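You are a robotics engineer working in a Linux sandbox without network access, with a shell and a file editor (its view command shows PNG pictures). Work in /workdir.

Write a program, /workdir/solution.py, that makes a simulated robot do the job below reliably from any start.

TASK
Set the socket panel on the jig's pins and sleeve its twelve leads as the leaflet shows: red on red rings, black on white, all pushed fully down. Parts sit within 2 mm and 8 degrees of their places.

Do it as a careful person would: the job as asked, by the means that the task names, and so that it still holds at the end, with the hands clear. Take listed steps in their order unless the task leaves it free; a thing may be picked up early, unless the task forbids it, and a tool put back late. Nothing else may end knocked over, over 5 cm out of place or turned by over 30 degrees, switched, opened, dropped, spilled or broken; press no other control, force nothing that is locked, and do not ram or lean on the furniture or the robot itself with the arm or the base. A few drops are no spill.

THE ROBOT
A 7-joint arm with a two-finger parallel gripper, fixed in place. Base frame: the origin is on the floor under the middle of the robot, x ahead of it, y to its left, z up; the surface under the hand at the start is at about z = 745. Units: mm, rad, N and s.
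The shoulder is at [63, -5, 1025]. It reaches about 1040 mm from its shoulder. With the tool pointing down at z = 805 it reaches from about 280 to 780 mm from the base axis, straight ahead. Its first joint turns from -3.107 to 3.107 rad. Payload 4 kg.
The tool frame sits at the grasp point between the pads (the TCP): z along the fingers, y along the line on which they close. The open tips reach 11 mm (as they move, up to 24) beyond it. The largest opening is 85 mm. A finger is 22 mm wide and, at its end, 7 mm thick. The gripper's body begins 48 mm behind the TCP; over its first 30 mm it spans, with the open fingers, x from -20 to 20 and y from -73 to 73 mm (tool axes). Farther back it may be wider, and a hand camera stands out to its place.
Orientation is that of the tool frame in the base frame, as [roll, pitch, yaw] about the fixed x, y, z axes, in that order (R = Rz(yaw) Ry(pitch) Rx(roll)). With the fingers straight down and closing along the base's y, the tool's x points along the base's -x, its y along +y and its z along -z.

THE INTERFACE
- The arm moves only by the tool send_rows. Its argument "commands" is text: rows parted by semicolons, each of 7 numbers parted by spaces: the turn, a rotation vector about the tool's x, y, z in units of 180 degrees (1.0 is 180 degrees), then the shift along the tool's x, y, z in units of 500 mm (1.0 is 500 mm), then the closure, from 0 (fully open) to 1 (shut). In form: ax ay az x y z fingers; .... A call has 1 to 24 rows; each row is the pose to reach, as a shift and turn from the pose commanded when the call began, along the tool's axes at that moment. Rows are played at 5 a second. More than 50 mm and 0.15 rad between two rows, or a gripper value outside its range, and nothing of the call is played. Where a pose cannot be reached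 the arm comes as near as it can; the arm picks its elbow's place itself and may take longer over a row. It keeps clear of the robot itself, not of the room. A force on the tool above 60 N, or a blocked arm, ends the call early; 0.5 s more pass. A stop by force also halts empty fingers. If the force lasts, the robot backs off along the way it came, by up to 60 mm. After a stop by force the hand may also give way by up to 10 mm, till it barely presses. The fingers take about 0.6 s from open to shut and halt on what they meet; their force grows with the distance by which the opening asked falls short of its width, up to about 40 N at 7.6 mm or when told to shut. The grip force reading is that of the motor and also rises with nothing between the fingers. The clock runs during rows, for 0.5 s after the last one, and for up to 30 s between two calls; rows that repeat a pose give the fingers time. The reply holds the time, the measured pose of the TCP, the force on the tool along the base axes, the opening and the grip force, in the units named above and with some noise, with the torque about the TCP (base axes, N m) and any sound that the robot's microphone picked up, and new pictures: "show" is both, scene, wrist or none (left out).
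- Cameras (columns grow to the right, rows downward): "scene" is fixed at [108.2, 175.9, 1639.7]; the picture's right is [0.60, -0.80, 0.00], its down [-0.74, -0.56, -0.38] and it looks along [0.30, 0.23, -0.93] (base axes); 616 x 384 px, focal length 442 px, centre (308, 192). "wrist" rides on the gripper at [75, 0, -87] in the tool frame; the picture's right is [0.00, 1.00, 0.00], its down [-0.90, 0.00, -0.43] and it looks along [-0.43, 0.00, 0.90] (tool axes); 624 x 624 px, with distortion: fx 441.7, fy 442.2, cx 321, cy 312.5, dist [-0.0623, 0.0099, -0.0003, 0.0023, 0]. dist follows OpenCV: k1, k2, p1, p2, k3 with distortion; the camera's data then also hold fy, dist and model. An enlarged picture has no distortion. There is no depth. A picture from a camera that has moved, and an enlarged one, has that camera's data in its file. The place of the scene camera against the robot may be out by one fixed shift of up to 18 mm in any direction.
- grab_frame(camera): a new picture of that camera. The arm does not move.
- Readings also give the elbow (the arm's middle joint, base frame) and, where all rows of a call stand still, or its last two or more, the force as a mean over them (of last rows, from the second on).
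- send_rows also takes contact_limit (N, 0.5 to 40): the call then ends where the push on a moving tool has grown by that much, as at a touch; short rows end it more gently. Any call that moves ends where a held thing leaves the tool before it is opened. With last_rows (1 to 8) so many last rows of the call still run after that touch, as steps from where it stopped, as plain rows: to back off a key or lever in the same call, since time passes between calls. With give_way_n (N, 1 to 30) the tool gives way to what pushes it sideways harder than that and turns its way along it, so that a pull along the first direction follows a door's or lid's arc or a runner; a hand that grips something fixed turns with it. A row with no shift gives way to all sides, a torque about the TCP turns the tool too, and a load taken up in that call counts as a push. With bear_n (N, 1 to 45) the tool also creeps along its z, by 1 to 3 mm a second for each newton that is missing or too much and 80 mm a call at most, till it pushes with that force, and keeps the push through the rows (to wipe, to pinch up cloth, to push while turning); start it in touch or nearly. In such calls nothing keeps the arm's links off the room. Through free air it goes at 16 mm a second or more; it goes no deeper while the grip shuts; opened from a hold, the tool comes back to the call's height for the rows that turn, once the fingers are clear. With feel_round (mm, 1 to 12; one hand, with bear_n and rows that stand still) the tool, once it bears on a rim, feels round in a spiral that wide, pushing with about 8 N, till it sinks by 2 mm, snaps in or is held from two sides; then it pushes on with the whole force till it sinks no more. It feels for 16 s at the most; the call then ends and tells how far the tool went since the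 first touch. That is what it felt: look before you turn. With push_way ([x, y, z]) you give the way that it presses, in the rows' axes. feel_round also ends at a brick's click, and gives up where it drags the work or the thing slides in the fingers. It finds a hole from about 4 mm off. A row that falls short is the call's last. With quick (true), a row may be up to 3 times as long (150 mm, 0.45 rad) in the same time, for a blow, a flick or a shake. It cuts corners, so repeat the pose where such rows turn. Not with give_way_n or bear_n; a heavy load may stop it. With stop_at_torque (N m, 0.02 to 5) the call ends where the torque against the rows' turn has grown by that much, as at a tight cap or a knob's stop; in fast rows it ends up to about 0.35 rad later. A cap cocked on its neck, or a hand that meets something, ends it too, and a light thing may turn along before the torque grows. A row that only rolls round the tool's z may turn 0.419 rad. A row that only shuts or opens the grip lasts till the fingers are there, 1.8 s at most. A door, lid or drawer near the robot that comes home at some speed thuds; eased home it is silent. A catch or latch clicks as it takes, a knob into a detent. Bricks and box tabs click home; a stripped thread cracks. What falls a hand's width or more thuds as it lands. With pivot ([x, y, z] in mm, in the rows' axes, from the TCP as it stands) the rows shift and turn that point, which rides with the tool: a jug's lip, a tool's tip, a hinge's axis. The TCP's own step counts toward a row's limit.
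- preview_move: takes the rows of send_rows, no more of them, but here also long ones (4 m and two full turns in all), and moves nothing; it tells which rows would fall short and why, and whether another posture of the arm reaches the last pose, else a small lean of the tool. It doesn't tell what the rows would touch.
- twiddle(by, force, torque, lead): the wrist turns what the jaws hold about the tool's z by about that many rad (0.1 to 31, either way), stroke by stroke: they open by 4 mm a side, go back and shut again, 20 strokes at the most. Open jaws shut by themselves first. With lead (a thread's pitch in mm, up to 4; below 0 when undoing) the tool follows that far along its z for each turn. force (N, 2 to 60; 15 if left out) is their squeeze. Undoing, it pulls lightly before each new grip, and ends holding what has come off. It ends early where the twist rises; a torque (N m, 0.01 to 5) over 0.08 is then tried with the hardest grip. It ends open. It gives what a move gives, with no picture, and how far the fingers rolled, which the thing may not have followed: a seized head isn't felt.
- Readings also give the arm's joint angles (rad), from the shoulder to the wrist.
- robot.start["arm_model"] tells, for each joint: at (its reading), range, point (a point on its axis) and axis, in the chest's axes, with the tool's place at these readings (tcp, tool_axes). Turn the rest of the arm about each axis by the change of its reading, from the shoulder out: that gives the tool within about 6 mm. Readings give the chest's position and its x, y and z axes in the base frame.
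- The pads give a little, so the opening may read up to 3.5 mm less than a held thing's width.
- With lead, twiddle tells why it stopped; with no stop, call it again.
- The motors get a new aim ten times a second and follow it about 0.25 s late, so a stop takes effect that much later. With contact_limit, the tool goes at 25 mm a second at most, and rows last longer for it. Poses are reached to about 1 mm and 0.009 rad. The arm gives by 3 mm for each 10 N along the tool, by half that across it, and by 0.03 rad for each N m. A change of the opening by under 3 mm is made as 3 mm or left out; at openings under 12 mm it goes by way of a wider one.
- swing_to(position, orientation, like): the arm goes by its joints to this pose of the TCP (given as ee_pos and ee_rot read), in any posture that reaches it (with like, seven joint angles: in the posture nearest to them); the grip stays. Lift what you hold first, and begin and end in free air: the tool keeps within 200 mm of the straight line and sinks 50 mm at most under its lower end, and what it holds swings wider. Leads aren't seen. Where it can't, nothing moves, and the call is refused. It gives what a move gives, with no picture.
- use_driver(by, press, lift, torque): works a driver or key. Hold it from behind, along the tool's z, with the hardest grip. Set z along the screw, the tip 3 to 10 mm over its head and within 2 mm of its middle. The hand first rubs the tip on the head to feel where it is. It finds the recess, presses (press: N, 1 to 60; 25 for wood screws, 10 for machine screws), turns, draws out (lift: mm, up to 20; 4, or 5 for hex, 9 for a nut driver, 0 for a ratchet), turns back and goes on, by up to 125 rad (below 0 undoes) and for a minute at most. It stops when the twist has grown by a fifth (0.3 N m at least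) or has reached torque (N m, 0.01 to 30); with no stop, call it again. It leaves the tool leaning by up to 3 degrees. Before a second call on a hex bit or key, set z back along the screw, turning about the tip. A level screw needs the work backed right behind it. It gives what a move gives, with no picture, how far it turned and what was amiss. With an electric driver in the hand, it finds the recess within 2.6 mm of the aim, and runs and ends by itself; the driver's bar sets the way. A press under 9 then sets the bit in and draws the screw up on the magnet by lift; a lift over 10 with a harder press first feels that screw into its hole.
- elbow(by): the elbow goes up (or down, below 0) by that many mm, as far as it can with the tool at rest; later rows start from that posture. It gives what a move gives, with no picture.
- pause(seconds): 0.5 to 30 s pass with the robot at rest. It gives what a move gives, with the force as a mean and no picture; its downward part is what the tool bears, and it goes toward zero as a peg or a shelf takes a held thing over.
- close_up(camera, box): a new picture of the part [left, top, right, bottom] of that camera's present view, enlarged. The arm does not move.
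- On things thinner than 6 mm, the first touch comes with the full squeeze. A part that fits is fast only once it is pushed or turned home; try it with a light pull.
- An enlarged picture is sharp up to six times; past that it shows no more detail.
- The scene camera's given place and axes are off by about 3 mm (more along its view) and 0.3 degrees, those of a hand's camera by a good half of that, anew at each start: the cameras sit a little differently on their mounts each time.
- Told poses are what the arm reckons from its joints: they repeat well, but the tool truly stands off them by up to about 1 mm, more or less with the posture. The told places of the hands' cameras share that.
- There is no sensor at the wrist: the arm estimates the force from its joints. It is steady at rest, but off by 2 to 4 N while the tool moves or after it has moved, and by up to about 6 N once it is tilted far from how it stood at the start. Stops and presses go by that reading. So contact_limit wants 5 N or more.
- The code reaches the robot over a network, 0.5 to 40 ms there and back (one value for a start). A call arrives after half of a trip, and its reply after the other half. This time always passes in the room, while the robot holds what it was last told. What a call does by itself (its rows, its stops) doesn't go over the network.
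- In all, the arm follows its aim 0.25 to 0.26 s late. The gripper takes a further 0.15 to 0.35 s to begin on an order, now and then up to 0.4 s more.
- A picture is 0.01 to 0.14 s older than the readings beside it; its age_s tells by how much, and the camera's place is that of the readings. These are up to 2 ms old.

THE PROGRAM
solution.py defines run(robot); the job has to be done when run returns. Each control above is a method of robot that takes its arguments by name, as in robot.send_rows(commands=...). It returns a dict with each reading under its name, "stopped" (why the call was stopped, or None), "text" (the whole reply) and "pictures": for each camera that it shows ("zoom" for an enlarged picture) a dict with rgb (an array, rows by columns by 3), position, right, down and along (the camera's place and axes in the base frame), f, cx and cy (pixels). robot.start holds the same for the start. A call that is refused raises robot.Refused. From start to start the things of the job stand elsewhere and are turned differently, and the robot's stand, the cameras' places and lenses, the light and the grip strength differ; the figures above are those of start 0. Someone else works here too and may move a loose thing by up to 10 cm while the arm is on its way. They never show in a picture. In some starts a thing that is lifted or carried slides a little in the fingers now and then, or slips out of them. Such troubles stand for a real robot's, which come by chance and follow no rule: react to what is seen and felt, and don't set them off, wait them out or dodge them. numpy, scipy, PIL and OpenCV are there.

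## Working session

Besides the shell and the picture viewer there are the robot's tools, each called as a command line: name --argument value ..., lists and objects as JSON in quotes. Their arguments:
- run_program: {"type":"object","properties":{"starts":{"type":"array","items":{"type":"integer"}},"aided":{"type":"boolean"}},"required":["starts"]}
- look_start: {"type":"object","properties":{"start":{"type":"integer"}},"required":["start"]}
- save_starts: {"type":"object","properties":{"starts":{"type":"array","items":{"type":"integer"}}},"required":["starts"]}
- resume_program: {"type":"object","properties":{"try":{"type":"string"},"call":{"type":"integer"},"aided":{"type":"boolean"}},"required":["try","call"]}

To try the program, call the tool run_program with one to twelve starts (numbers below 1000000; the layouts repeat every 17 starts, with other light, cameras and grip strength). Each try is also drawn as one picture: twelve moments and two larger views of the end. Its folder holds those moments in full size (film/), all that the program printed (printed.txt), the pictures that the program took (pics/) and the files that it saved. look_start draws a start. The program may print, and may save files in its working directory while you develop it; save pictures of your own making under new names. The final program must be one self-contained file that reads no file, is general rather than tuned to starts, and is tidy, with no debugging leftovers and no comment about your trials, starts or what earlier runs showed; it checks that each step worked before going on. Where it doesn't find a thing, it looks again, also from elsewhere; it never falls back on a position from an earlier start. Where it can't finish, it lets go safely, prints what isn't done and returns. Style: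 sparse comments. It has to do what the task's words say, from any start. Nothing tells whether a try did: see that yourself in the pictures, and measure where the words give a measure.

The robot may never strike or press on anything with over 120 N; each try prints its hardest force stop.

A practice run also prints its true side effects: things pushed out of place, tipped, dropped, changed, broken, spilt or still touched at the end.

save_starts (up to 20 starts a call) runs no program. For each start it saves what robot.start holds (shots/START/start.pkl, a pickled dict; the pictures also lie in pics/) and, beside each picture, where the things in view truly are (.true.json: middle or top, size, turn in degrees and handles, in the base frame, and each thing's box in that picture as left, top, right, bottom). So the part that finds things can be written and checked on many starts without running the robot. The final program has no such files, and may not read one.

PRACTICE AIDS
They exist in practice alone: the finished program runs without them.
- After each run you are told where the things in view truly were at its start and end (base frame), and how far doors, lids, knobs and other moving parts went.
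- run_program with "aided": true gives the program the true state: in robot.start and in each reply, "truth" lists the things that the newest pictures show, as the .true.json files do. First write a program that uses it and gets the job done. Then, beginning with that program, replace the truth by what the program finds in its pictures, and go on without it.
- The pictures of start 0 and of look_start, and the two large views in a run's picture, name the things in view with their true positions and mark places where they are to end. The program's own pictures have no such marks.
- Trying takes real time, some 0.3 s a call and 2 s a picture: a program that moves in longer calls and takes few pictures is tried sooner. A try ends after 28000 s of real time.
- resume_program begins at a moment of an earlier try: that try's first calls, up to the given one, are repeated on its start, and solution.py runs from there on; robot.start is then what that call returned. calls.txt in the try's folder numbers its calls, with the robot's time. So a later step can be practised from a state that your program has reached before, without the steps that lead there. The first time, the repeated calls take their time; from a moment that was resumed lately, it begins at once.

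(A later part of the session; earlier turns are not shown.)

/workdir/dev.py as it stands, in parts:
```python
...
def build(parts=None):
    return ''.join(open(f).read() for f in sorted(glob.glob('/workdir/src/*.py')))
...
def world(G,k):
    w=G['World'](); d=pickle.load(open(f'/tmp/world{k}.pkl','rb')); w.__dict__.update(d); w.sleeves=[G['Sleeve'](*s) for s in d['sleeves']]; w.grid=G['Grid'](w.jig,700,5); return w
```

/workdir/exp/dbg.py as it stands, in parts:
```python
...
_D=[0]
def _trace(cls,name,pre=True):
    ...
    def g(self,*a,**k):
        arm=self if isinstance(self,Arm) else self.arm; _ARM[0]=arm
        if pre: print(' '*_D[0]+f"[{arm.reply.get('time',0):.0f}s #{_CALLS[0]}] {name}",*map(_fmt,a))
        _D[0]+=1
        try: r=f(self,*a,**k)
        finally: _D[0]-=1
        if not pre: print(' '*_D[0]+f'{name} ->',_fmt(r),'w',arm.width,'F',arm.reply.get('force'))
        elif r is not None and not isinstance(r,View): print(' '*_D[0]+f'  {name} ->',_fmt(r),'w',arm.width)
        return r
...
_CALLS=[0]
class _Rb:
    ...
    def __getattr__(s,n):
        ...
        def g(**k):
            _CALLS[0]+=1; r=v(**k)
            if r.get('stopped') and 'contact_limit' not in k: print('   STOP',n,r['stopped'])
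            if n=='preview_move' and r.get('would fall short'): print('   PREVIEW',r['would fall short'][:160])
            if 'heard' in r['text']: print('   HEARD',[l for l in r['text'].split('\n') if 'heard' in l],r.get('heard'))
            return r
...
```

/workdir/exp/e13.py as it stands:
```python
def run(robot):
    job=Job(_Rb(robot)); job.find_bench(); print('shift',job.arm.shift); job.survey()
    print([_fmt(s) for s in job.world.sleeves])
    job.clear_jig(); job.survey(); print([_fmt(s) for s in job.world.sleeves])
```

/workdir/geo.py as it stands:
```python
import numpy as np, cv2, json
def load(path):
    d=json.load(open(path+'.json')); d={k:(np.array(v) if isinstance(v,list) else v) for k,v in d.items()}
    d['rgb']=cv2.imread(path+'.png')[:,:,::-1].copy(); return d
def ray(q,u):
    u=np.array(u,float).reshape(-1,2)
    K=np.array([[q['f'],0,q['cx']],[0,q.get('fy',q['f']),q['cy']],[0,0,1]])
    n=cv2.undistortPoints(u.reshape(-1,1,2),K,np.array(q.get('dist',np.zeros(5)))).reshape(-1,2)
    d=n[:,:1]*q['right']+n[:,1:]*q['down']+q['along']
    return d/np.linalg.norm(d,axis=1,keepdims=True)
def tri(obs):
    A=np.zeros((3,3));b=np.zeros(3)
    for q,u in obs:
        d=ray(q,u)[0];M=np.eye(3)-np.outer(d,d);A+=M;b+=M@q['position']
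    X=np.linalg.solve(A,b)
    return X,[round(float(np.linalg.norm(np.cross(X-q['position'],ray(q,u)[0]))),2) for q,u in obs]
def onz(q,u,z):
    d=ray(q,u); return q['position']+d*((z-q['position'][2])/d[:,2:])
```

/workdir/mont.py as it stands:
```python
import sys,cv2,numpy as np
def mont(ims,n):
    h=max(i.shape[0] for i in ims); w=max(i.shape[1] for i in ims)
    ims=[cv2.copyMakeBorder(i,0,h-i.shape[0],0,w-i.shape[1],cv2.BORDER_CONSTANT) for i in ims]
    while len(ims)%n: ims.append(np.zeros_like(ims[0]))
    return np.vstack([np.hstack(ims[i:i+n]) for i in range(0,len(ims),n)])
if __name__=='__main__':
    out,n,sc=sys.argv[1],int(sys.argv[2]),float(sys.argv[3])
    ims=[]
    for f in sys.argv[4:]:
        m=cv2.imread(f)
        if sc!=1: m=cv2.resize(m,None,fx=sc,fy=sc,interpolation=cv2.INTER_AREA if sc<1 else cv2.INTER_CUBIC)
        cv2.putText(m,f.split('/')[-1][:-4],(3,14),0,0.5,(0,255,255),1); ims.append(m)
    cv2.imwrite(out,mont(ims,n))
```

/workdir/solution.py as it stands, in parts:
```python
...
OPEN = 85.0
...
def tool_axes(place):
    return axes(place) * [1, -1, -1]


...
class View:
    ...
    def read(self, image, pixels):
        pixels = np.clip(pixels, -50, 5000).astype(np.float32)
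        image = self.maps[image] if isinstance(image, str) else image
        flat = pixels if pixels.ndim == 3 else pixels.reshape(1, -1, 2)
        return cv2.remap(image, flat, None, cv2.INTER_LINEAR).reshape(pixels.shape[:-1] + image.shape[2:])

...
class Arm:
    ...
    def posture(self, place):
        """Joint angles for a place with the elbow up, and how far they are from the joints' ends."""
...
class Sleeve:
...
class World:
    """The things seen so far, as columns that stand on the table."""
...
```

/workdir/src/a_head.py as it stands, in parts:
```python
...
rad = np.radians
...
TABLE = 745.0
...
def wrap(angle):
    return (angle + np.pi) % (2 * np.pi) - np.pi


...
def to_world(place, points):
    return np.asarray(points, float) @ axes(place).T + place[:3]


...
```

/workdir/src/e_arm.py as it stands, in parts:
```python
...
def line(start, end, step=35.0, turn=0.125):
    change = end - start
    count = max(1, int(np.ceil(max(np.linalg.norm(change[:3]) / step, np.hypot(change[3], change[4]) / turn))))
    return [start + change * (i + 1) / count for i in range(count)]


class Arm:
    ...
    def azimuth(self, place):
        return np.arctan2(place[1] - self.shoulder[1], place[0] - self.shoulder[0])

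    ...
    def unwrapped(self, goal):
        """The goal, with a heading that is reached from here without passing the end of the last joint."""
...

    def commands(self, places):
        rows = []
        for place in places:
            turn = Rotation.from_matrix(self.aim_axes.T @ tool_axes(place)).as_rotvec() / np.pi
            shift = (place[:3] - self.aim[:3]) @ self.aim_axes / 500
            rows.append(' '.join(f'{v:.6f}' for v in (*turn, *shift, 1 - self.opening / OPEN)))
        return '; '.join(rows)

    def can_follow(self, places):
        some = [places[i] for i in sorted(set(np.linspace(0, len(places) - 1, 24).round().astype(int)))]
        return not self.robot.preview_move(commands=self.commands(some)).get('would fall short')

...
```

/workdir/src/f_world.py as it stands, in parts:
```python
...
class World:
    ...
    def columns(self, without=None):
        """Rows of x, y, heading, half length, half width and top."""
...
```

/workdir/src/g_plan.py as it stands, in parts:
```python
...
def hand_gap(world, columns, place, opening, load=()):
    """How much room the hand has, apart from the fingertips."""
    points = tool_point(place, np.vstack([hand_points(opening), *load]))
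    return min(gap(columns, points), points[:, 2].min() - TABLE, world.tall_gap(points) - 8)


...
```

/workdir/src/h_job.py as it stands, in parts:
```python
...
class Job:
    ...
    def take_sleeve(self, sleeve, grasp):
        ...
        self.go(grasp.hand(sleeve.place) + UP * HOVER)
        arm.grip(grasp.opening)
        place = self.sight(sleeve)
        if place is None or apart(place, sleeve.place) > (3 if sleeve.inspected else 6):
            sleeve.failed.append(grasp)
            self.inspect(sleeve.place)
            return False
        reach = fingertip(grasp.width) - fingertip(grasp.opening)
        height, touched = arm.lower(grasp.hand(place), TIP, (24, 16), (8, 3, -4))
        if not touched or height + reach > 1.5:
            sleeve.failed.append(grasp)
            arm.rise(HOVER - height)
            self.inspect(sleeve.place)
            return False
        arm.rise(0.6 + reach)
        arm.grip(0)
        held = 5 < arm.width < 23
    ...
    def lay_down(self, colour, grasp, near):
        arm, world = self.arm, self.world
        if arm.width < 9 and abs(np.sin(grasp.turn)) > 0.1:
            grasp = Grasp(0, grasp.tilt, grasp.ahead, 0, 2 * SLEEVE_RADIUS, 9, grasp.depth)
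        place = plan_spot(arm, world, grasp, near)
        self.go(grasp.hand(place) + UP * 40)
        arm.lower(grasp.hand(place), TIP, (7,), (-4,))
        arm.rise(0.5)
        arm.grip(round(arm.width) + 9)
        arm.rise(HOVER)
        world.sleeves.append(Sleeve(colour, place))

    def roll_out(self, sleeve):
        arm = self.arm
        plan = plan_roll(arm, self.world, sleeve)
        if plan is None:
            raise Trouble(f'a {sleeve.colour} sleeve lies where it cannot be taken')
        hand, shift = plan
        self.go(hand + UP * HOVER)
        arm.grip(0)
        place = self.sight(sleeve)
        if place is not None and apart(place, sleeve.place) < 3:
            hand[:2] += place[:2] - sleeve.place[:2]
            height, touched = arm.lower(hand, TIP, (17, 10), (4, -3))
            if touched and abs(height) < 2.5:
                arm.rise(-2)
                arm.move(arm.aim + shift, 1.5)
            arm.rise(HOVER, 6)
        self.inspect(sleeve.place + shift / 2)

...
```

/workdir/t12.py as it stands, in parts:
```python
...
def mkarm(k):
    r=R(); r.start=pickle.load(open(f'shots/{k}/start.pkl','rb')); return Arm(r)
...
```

```bash
cd /workdir && python - <<'E'
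from t12 import *
for k in list(range(17))+[23,25,43]+list(range(100,117)):
    a=mkarm(k); print(k,a.joints.round(2).tolist(),'rel',round(wrap(a.place[3]-a.azimuth(a.place)),2),'az',round(a.azimuth(a.place),2), a.low.round(2)[[0,2,4,6]])
E
```

```text
0 [0.5, 0.52, -0.22, 1.28, 0.11, 1.34, 2.42] rel 2.51 az 0.63 [-3.05 -3.05 -3.05 -3.05]
1 [1.07, 0.3, -0.0, 1.51, 0.0, 1.33, 2.07] rel 2.07 az 1.07 [-3.05 -3.05 -3.05 -3.05]
2 [0.46, 0.46, -0.25, 1.24, 0.11, 1.45, 2.44] rel 2.52 az 0.62 [-3.05 -3.05 -3.05 -3.05]
3 [-0.52, 0.44, -1.12, 1.58, 0.4, 1.37, 2.5] rel 2.9 az 0.24 [-3.05 -3.05 -3.05 -3.05]
4 [-0.36, 0.54, -1.09, 1.42, 0.48, 1.47, 2.42] rel 2.85 az 0.3 [-3.05 -3.05 -3.05 -3.05]
5 [-0.03, 0.31, -0.65, 1.59, 0.19, 1.31, 2.5] rel 2.69 az 0.45 [-3.05 -3.05 -3.05 -3.05]
6 [1.02, 0.27, 0.04, 1.42, -0.01, 1.45, 2.15] rel 2.14 az 1.0 [-3.05 -3.05 -3.05 -3.05]
7 [0.49, 0.29, -0.25, 1.61, 0.08, 1.25, 2.38] rel 2.46 az 0.69 [-3.05 -3.05 -3.05 -3.05]
8 [1.24, 0.22, -0.01, 1.53, 0.0, 1.39, 1.9] rel 1.89 az 1.25 [-3.05 -3.05 -3.05 -3.05]
9 [-0.24, 0.45, -0.88, 1.49, 0.35, 1.36, 2.48] rel 2.8 az 0.34 [-3.05 -3.05 -3.05 -3.05]
10 [1.31, 0.31, 0.01, 1.37, -0.0, 1.46, 1.84] rel 1.84 az 1.3 [-3.05 -3.05 -3.05 -3.05]
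11 [2.19, -0.76, 1.38, 1.56, 0.76, 1.71, 2.39] rel -3.11 az -0.03 [-3.05 -3.05 -3.05 -3.05]
12 [0.46, 0.4, -0.28, 1.49, 0.11, 1.27, 2.39] rel 2.48 az 0.66 [-3.05 -3.05 -3.05 -3.05]
13 [0.56, 0.3, -0.19, 1.66, 0.06, 1.18, 2.37] rel 2.43 az 0.71 [-3.05 -3.05 -3.05 -3.05]
14 [0.56, 0.46, -0.15, 1.25, 0.07, 1.44, 2.44] rel 2.49 az 0.65 [-3.05 -3.05 -3.05 -3.05]
15 [0.21, 0.52, 0.75, 1.45, -0.36, 1.3, -2.58] rel -2.89 az -0.25 [-3.05 -3.05 -3.05 -3.05]
16 [1.34, 0.44, 0.09, 1.37, -0.04, 1.34, 1.89] rel 1.85 az 1.29 [-3.05 -3.05 -3.05 -3.05]
23 [2.13, -0.64, 1.4, 1.61, 0.63, 1.65, 2.42] rel 3.12 az 0.02 [-3.05 -3.05 -3.05 -3.05]
25 [2.16, -0.75, 1.37, 1.51, 0.75, 1.75, 2.45] rel -3.07 az -0.07 [-3.05 -3.05 -3.05 -3.05]
43 [1.64, 0.4, -0.22, 1.38, 0.09, 1.37, 1.28] rel 1.36 az 1.79 [-3.05 -3.05 -3.05 -3.05]
100 [1.33, 0.33, -0.08, 1.41, 0.03, 1.4, 1.74] rel 1.76 az 1.39 [-3.05 -3.05 -3.05 -3.05]
101 [-0.1, 0.33, -0.67, 1.63, 0.21, 1.25, 2.53] rel 2.74 az 0.4 [-3.05 -3.05 -3.05 -3.05]
102 [1.37, 0.4, -0.04, 1.45, 0.02, 1.29, 1.73] rel 1.74 az 1.4 [-3.05 -3.05 -3.05 -3.05]
103 [0.28, 0.48, -0.39, 1.3, 0.18, 1.39, 2.47] rel 2.62 az 0.52 [-3.05 -3.05 -3.05 -3.05]
104 [1.0, 0.34, -0.0, 1.49, 0.0, 1.31, 2.13] rel 2.13 az 1.01 [-3.05 -3.05 -3.05 -3.05]
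105 [-0.8, 0.45, -1.44, 1.53, 0.44, 1.56, 2.5] rel 2.97 az 0.17 [-3.05 -3.05 -3.05 -3.05]
106 [1.42, 0.38, -0.07, 1.54, 0.03, 1.23, 1.65] rel 1.67 az 1.47 [-3.05 -3.05 -3.05 -3.05]
107 [1.04, 0.28, -0.01, 1.41, 0.0, 1.45, 2.09] rel 2.09 az 1.05 [-3.05 -3.05 -3.05 -3.05]
108 [0.72, 0.25, -0.06, 1.41, 0.02, 1.48, 2.35] rel 2.36 az 0.77 [-3.05 -3.05 -3.05 -3.05]
109 [1.66, 0.38, -0.07, 1.4, 0.03, 1.35, 1.41] rel 1.43 az 1.71 [-3.05 -3.05 -3.05 -3.05]
110 [1.44, 0.13, -0.03, 1.54, 0.0, 1.47, 1.67] rel 1.67 az 1.47 [-3.05 -3.05 -3.05 -3.05]
111 [1.66, 0.17, -0.02, 1.62, 0.0, 1.35, 1.47] rel 1.47 az 1.68 [-3.05 -3.05 -3.05 -3.05]
112 [0.83, 0.35, 0.02, 1.38, -0.01, 1.41, 2.33] rel 2.32 az 0.82 [-3.05 -3.05 -3.05 -3.05]
113 [1.48, 0.35, -0.02, 1.44, 0.01, 1.35, 1.64] rel 1.65 az 1.5 [-3.05 -3.05 -3.05 -3.05]
114 [1.66, 0.39, -0.04, 1.43, 0.01, 1.32, 1.44] rel 1.45 az 1.69 [-3.05 -3.05 -3.05 -3.05]
115 [1.42, 0.12, -0.03, 1.57, 0.0, 1.45, 1.7] rel 1.7 az 1.44 [-3.05 -3.05 -3.05 -3.05]
116 [1.02, 0.18, -0.01, 1.51, 0.0, 1.46, 2.11] rel 2.11 az 1.03 [-3.05 -3.05 -3.05 -3.05]
```

```bash
cd /workdir && python - <<'E'
s=open('exp/dbg.py').read()
s=s.replace("""        _D[0]+=1
""","""        if isinstance(self,Job) and _D[0]==0: _dump(self)
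        _D[0]+=1
""")
s=s.replace("print('   PREVIEW',r['would fall short'][:160])","print('   PREVIEW',r['would fall short'].split('(row')[-1][:110],_ARM[0].joints if _ARM[0] else '')")
s+='''
def _plain(o): return {k:v for k,v in o.__dict__.items() if k not in('robot','arm','world','reply','lens','sleeves','grid','failed','to_edge','to_clutter')}
def _dump(job):
    w=job.world; L=job.arm.lens
    d=dict(job=_plain(job),arm=_plain(job.arm),world=_plain(w),sleeves=[_plain(s) for s in w.sleeves],lens={k:getattr(L,k) for k in('centre','axes','focal','middle','dist','size')},calls=_CALLS[0])
    if w.grid is not None: d['grid']=(dict(w.grid.__dict__),np.clip(w.to_edge,0,120).astype(np.int8),np.clip(w.to_clutter,-120,120).astype(np.int8))
    import zlib; open(f'state{_CALLS[0]:04d}.bin','wb').write(zlib.compress(pickle.dumps(d)))
def _restore(robot,blob):
    import zlib; d=pickle.loads(zlib.decompress(blob)); N=lambda c:c.__new__(c)
    job=N(Job); job.__dict__.update(d['job']); job.robot=robot; job.arm=a=N(Arm); a.__dict__.update(d['arm']); a.robot=robot; a.reply={}
    a.lens=N(View); a.lens.__dict__.update(d['lens']); job.world=w=World(); w.__dict__.update(d['world']); _CALLS[0]=d['calls']
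    for x in d['sleeves']: s=Sleeve(0,0); s.__dict__.update(x); w.sleeves.append(s)
    if 'grid' in d: w.grid=N(Grid); w.grid.__dict__.update(d['grid'][0]); w.to_edge,w.to_clutter=(x.astype(float) for x in d['grid'][1:])
    return job
'''
open('exp/dbg.py','w').write(s)
E
cat > res.py <<'E'
"""python res.py RUN CALL 'code using job'  -> solution.py for resume_program"""
import sys,glob,base64
from dev import build
run=glob.glob(f'runs/{sys.argv[1]}*')[0]; blob=open(f'{run}/state{int(sys.argv[2]):04d}.bin','rb').read()
code=sys.argv[3] if len(sys.argv)>3 else 'job.work()'
open('solution.py','w').write(build()+open('exp/dbg.py').read()+f"\ndef run(robot):\n    import base64; job=_restore(_Rb(robot),base64.b64decode({base64.b64encode(blob)!r})); arm,world=job.arm,job.world\n"+''.join('    '+l+'\n' for l in code.split('\n')))
print(run)
E
cat >> dev.py <<'E'
def state(G,run,call):
    G['SAVE']=False
    return G['_restore'](None,open(glob.glob(f'/workdir/runs/{run}*')[0]+f'/state{call:04d}.bin','rb').read())
E
sed -i 's/(8, 3, -4))/(8, 3, -7))/; s/(7,), (-4,))/(7,), (-7,))/; s/(17, 10), (4, -3))/(17, 10), (4, -7))/' src/h_job.py
python - <<'E'
from t12 import *
a=mkarm(6)
for rel in np.arange(-3.3,3.4,.3):
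    p=np.r_[484,509,850,0,0]; p[3]=a.azimuth(p)+rel; q,r=a.posture(p); print(round(rel,2),q.round(2),round(r,2))
E
python mont.py v/a.png 4 0.5 runs/026_start6/fit00[1-8].jpg
```

```text
-3.3 [ 1.05  1.06  0.51  0.82 -0.45  1.35 -2.67] 0.38
-3.0 [ 1.05  1.06  0.51  0.82 -0.45  1.35 -2.67] 0.38
-2.7 [ 0.88  1.02  0.    0.82 -0.    1.3  -1.88] 0.57
-2.4 [ 0.88  1.02  0.    0.82 -0.    1.3  -1.88] 0.57
-2.1 [ 0.88  1.02  0.    0.82 -0.    1.3  -1.88] 0.57
-1.8 [ 0.88  1.02  0.    0.82 -0.    1.3  -0.88] 0.57
-1.5 [ 0.88  1.02  0.    0.82 -0.    1.3  -0.88] 0.57
-1.2 [ 0.88  1.02  0.    0.82 -0.    1.3  -0.88] 0.57
-0.9 [ 0.88  1.02  0.    0.82 -0.    1.3  -0.88] 0.57
-0.6 [ 0.88  1.02  0.    0.82 -0.    1.3  -0.88] 0.57
-0.3 [ 0.88  1.02  0.    0.82 -0.    1.3  -0.88] 0.57
-0.0 [ 0.88  1.02  0.    0.82 -0.    1.3  -0.88] 0.57
0.3 [ 0.88  1.02  0.    0.82 -0.    1.3   0.12] 0.57
0.6 [ 0.88  1.02  0.    0.82 -0.    1.3   0.12] 0.57
0.9 [ 0.88  1.02  0.    0.82 -0.    1.3   0.12] 0.57
1.2 [ 0.88  1.02  0.    0.82 -0.    1.3   1.12] 0.57
1.5 [ 0.88  1.02  0.    0.82 -0.    1.3   1.12] 0.57
1.8 [ 0.88  1.02  0.    0.82 -0.    1.3   1.12] 0.57
2.1 [ 0.88  1.02  0.    0.82 -0.    1.3   1.12] 0.57
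2.4 [ 0.88  1.02  0.    0.82 -0.    1.3   2.12] 0.57
2.7 [ 0.88  1.02  0.    0.82 -0.    1.3   2.12] 0.57
3.0 [ 0.88  1.02  0.    0.82 -0.    1.3   2.12] 0.57
3.3 [ 0.71  1.06 -0.51  0.82  0.45  1.35  2.92] 0.13
```

View /workdir/v/a.png

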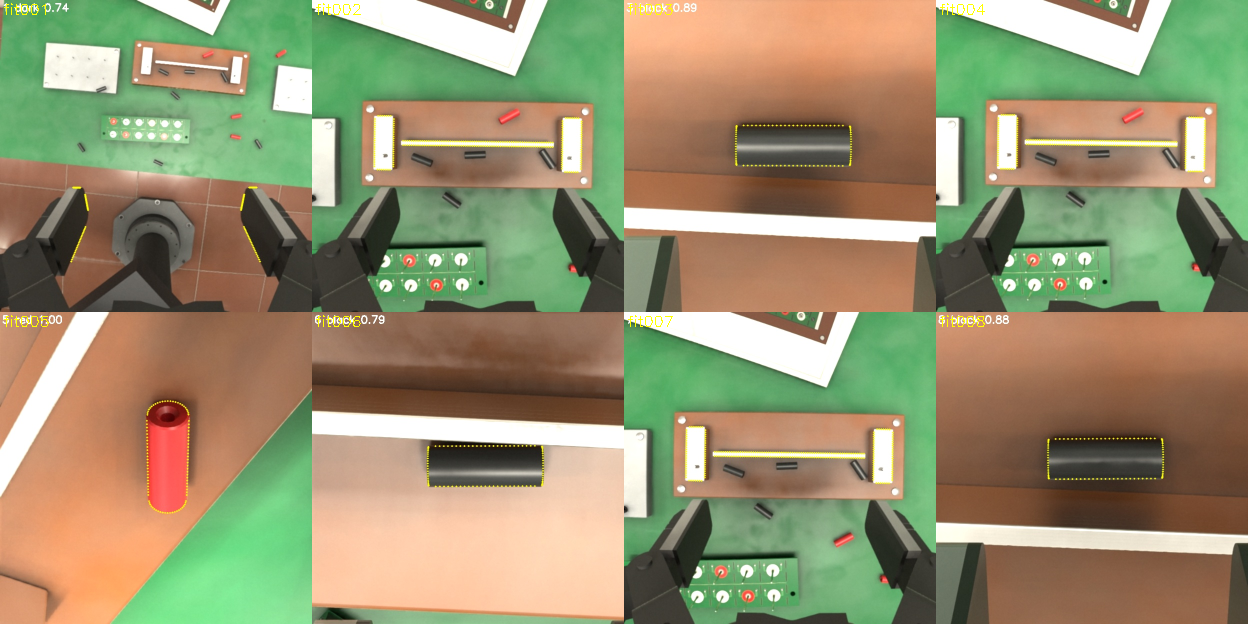

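```bash
cd /workdir && python - <<'E'
s=open('src/e_arm.py').read()
old=s[s.index("    def commands(self"):s.index("    def can_follow(")]
new='''    def commands(self, places):
        rows, turn = [], np.zeros(3)
        for place in places:
            short = Rotation.from_matrix(self.aim_axes.T @ tool_axes(place)).as_rotvec() / np.pi
            long = short * (1 - 2 / max(np.linalg.norm(short), 1e-6))
            turn = short if np.linalg.norm(short - turn) <= np.linalg.norm(long - turn) or not turn.any() else long
            shift = (place[:3] - self.aim[:3]) @ self.aim_axes / 500
            rows.append(' '.join(f'{v:.6f}' for v in (*turn, *shift, 1 - self.opening / OPEN)))
        return '; '.join(rows)

'''
s=s.replace(old,new).replace("long = short * (1 - 2 / max(np.linalg.norm(short), 1e-6))","long = short * (1 - 2 / max(np.linalg.norm(short), 1e-6))").replace("turn = short if np.linalg.norm(short - turn) <= np.linalg.norm(long - turn) or not turn.any() else long","turn = long if np.linalg.norm(turn) > 0.5 and long @ turn > short @ turn else short")
open('src/e_arm.py','w').write(s)
E
cat src/*.py exp/dbg.py exp/e13.py > solution.py
```

```text
(no output)
```

run_program --starts '[6]'

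```text
start 6: the program crashed; ended at 278 s after 157 calls; force stops 0; side effects: none; picture: runs/027_start6/film.png
truly, at the start (base frame, mm): twelve-up socket panel middle [384.0, 446.0, 763.0], turned -42.0 degrees; long black sleeve middle [256.0, 503.0, 749.0], turned -6.0 degrees; long black sleeve middle [474.0, 460.0, 749.0], turned -170.0 degrees; long black sleeve middle [547.0, 273.0, 749.0], turned 174.0 degrees; long black sleeve middle [360.0, 375.0, 749.0], turned 25.0 degrees; long black sleeve middle [483.0, 508.0, 761.0], turned -59.0 degrees; long black sleeve middle [367.0, 563.0, 759.0], turned 70.0 degrees; long black sleeve middle [523.0, 476.0, 761.0], turned 90.0 degrees; long black sleeve middle [570.0, 425.0, 760.0], turned 171.0 degrees; long red sleeve middle [518.0, 315.0, 749.0], turned -141.0 degrees; long red sleeve middle [545.0, 348.0, 749.0], turned 62.0 degrees; long red sleeve middle [695.0, 390.0, 749.0], turned -97.0 degrees; long red sleeve middle [572.0, 480.0, 761.0], turned -110.0 degrees
truly, at the end (base frame, mm): twelve-up socket panel middle [384.0, 446.0, 763.0], turned -42.0 degrees; long black sleeve middle [256.0, 503.0, 749.0], turned -6.0 degrees; long black sleeve middle [474.0, 460.0, 749.0], turned -170.0 degrees; long black sleeve middle [547.0, 273.0, 749.0], turned 174.0 degrees; long black sleeve middle [360.0, 375.0, 749.0], turned 25.0 degrees; long black sleeve middle [472.0, 643.0, 748.0], turned -155.0 degrees; long black sleeve middle [367.0, 563.0, 759.0], turned 70.0 degrees; long black sleeve middle [514.0, 384.0, 748.0], turned 48.0 degrees; long black sleeve middle [673.0, 462.0, 748.0], turned -9.0 degrees; long red sleeve middle [518.0, 315.0, 749.0], turned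 -141.0 degrees; long red sleeve middle [545.0, 348.0, 749.0], turned 62.0 degrees; long red sleeve middle [695.0, 390.0, 749.0], turned -97.0 degrees; long red sleeve middle [473.0, 345.0, 748.0], turned 74.0 degrees; leaflet middle [602.0, 736.0, 878.0], turned -64.0 degrees
.66, 760.5, 1.4, 0.0] moved [0.01, 0.02, 0.0, 0.0, 0.0]
   sight -> [570.17, 425.66, 760.5, 1.4, 0.0] w 0.0
 lower -> (-0.38,True) w 0.0 F [-2.7, 0.5, -1.3]
 [186s #103] inspect [567.82, 426.28, 760.5, 1.4, 0.0]
    fit10 white 0.97 [532.39, 482.96, 770.0, 5.5, 0.0] moved [0.17, -0.21, 0.0, 0.0, 0.0]
[191s #107] roll_out black[568.2, 426.2, 760.5, 1.4]
 [199s #110] sight black[568.2, 426.2, 760.5, 1.4]
    fit11 black 0.92 [567.52, 426.07, 760.5, 1.4, 0.0] moved [0.01, 0.04, 0.0, 0.0, 0.0]
   sight -> [567.52, 426.07, 760.5, 1.4, 0.0] w 0.0
 lower -> (-0.38,True) w 0.0 F [0.9, 1.9, -1.3]
 [212s #118] inspect [562.32, 427.24, 760.5, 1.4, 0.0]
    fit12 white 0.87 [532.59, 483.22, 770.0, 5.5, 0.0] moved [0.19, 0.26, 0.0, 0.0, 0.0]
[218s #122] roll_out black[563.0, 427.5, 760.5, 1.4]
 [226s #125] sight black[563.0, 427.5, 760.5, 1.4]
    fit13 black 0.89 [561.98, 426.99, 760.5, 1.4, 0.0] moved [-0.01, -0.08, 0.0, -0.0, 0.0]
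   sight -> [561.98, 426.99, 760.5, 1.4, 0.0] w 0.0
 lower -> (-0.38,True) w 0.0 F [-1.5, -0.6, -0.5]
 [241s #133] inspect [551.14, 429.52, 760.5, 1.4, 0.0]
    fit14 white 0.97 [532.55, 483.11, 770.0, 5.5, 0.0] moved [-0.04, -0.12, 0.0, -0.0, 0.0]
[248s #137] take_sleeve black[552.2, 429.4, 760.5, 1.4] G(turn180 t-30 a6.5 s0 o16.0 m3.0)
 [256s #141] sight black[552.2, 429.4, 760.5, 1.4]
    fit15 black 1.00 [551.79, 429.0, 760.5, 1.41, 0.0] moved [0.0, -0.0, 0.0, 0.0, 0.0]
   sight -> [551.79, 429.0, 760.5, 1.41, 0.0] w 15.9
 lower -> (-0.54,True) w 15.9 F [-1.1, 0.2, -0.9]
  take_sleeve -> True w 6.8
[268s #150] lay_down black G(turn180 t-30 a6.5 s0 o16.0 m3.0) [552.18, 429.37, 760.5, 1.4, 0.0]
 lower -> (-0.31,True) w 6.8 F [0.4, 1.5, -0.8]
[278s #157] survey
Traceback (most recent call last):
  File "solution.py", line 1214, in run
    job.clear_jig(); job.survey(); print([_fmt(s) for s in job.world.sleeves])
                     ~~~~~~~~~~^^
  File "solution.py", line 1164, in g
    try: r=f(self,*a,**k)
           ~^^^^^^^^^^^^^
  File "solution.py", line 997, in survey
    arm.move(goal) if world.grid is None else self.go(goal)
                                              ~~~~~~~^^^^^^
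  File "solution.py", line 959, in go
    raise Trouble('there is no way for the arm')
<run_path>.Trouble: there is no way for the arm
```

```bash
cd /workdir; sed -n '14,200p' runs/027_start6/printed.txt | grep -v ' fit' | cut -c1-200 | head -70
```

```text
 lower -> (0.14,True) w 20.0 F [-1.4, 1.4, -1.3]
[62s #31] take_sleeve red[573.1, 480.4, 760.5, 2.9] G(turn0 t-30 a6.5 s0 o12.5 m2.8)
 [77s #36] sight red[573.1, 480.4, 760.5, 2.9]
   sight -> [572.34, 480.02, 760.5, 2.87, 0.0] w 12.4
 lower -> (-0.32,True) w 12.4 F [-2.9, 0.6, -2.2]
  take_sleeve -> True w 7.2
[89s #45] lay_down red G(turn0 t-30 a6.5 s0 o12.5 m2.8) [573.09, 480.41, 760.5, 2.87, 0.0]
 lower -> (-0.22,True) w 7.2 F [-2.8, 0.9, -0.5]
[99s #52] roll_out black[484.0, 509.2, 760.5, 2.0]
 [104s #55] sight black[484.0, 509.2, 760.5, 2.0]
   sight -> [483.23, 508.48, 760.5, 2.0, 0.0] w 0.0
 lower -> (-0.28,True) w 0.0 F [-1.7, 0.2, -2.1]
 [118s #63] inspect [475.79, 505.43, 760.5, 2.0, 0.0]
[126s #68] take_sleeve black[475.0, 505.4, 760.5, 2.0] G(turn180 t-30 a6.5 s0 o12.5 m2.2)
 [134s #71] sight black[475.0, 505.4, 760.5, 2.0]
   sight -> [474.72, 504.54, 760.5, 2.0, 0.0] w 12.8
 lower -> (-0.31,True) w 12.8 F [-0.4, -2.2, 0.0]
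  take_sleeve -> True w 6.8
[146s #80] lay_down black G(turn180 t-30 a6.5 s0 o12.5 m2.2) [475.03, 505.37, 760.5, 2.0, 0.0]
 lower -> (-0.21,True) w 6.8 F [-1.6, -0.8, -1.3]
[157s #87] inspect [570.89, 425.82, 760.5, 1.4, 0.0]
[166s #92] roll_out black[570.8, 425.8, 760.5, 1.4]
 [174s #95] sight black[570.8, 425.8, 760.5, 1.4]
   sight -> [570.17, 425.66, 760.5, 1.4, 0.0] w 0.0
 lower -> (-0.38,True) w 0.0 F [-2.7, 0.5, -1.3]
 [186s #103] inspect [567.82, 426.28, 760.5, 1.4, 0.0]
[191s #107] roll_out black[568.2, 426.2, 760.5, 1.4]
 [199s #110] sight black[568.2, 426.2, 760.5, 1.4]
   sight -> [567.52, 426.07, 760.5, 1.4, 0.0] w 0.0
 lower -> (-0.38,True) w 0.0 F [0.9, 1.9, -1.3]
 [212s #118] inspect [562.32, 427.24, 760.5, 1.4, 0.0]
[218s #122] roll_out black[563.0, 427.5, 760.5, 1.4]
 [226s #125] sight black[563.0, 427.5, 760.5, 1.4]
   sight -> [561.98, 426.99, 760.5, 1.4, 0.0] w 0.0
 lower -> (-0.38,True) w 0.0 F [-1.5, -0.6, -0.5]
 [241s #133] inspect [551.14, 429.52, 760.5, 1.4, 0.0]
[248s #137] take_sleeve black[552.2, 429.4, 760.5, 1.4] G(turn180 t-30 a6.5 s0 o16.0 m3.0)
 [256s #141] sight black[552.2, 429.4, 760.5, 1.4]
   sight -> [551.79, 429.0, 760.5, 1.41, 0.0] w 15.9
 lower -> (-0.54,True) w 15.9 F [-1.1, 0.2, -0.9]
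  take_sleeve -> True w 6.8
[268s #150] lay_down black G(turn180 t-30 a6.5 s0 o16.0 m3.0) [552.18, 429.37, 760.5, 1.4, 0.0]
 lower -> (-0.31,True) w 6.8 F [0.4, 1.5, -0.8]
[278s #157] survey
Traceback (most recent call last):
  File "solution.py", line 1214, in run
    job.clear_jig(); job.survey(); print([_fmt(s) for s in job.world.sleeves])
                     ~~~~~~~~~~^^
  File "solution.py", line 1164, in g
    try: r=f(self,*a,**k)
           ~^^^^^^^^^^^^^
  File "solution.py", line 997, in survey
    arm.move(goal) if world.grid is None else self.go(goal)
                                              ~~~~~~~^^^^^^
  File "solution.py", line 959, in go
    raise Trouble('there is no way for the arm')
<run_path>.Trouble: there is no way for the arm
```

```bash
cd /workdir && cat > t14.py <<'E'
from dev import *
exec(build()+open('exp/dbg.py').read())
job=state(globals(),'027',157); arm,world=job.arm,job.world
print(arm.aim,arm.joints)
for x in (260,0,-260):
    point=to_world(world.jig,[x,-70,0]); goal=np.r_[point[:2],TABLE+335,arm.azimuth(point),rad(20)]
    print(goal,arm.posture(goal),hand_gap(world,world.columns(),goal,16))
    g=arm.unwrapped(goal)
    print([(round(hand_gap(world,world.columns(),p,16)),round(arm.posture(p)[1],2)) for p in line(arm.aim,g)])
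E
python t14.py
```

```text
[671.07 453.88 831.99  -8.02  -0.52] [ 0.67  1.1   0.52  0.92 -1.05  1.07 -1.74]
[ 666.49  249.52 1080.      0.39    0.35] (array([ 0.39,  0.59, -0.  ,  0.98,  0.  ,  1.21, -0.  ]), 0.7346963225199334) 25.0
[(25, 0.54), (25, 0.4), (25, 0.25), (25, 0.06), (25, -1.0), (25, -1.0), (25, -1.0), (25, -1.0), (25, -1.0), (25, -1.0), (25, -1.0), (25, -1.0), (25, 0.06), (25, 0.23), (25, 0.36), (25, 0.48), (25, 0.58), (25, 0.66), (25, 0.73)]
[ 482.97  433.7  1080.      0.8     0.35] (array([ 0.8 ,  0.46, -0.  ,  1.21,  0.  ,  1.12, -0.  ]), 0.9186020028727937) 25.0
[(25, 0.56), (25, 0.46), (25, 0.35), (25, 0.24), (25, 0.12), (25, -0.0), (25, -0.18), (25, -1.0), (25, -1.0), (25, -1.0), (25, -0.07), (25, 0.06), (25, 0.18), (25, 0.29), (25, 0.39), (25, 0.49), (25, 0.59), (25, 0.68), (25, 0.75), (25, 0.81), (25, 0.87), (25, 0.92)]
[ 299.44  617.87 1080.      1.2     0.35] (array([ 1.2 ,  0.61, -0.  ,  0.95, -0.  ,  1.23, -0.  ]), 0.6489136038729844) 25.0
[(25, 0.58), (25, 0.5), (25, 0.41), (25, 0.33), (25, 0.23), (25, 0.14), (25, 0.04), (25, -0.07), (25, -1.0), (25, -1.0), (25, -1.0), (25, -1.0), (25, -0.13), (25, -0.01), (25, 0.08), (25, 0.17), (25, 0.25), (25, 0.32), (25, 0.4), (25, 0.46), (25, 0.52), (25, 0.58), (25, 0.63), (25, 0.66), (25, 0.65)]
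```

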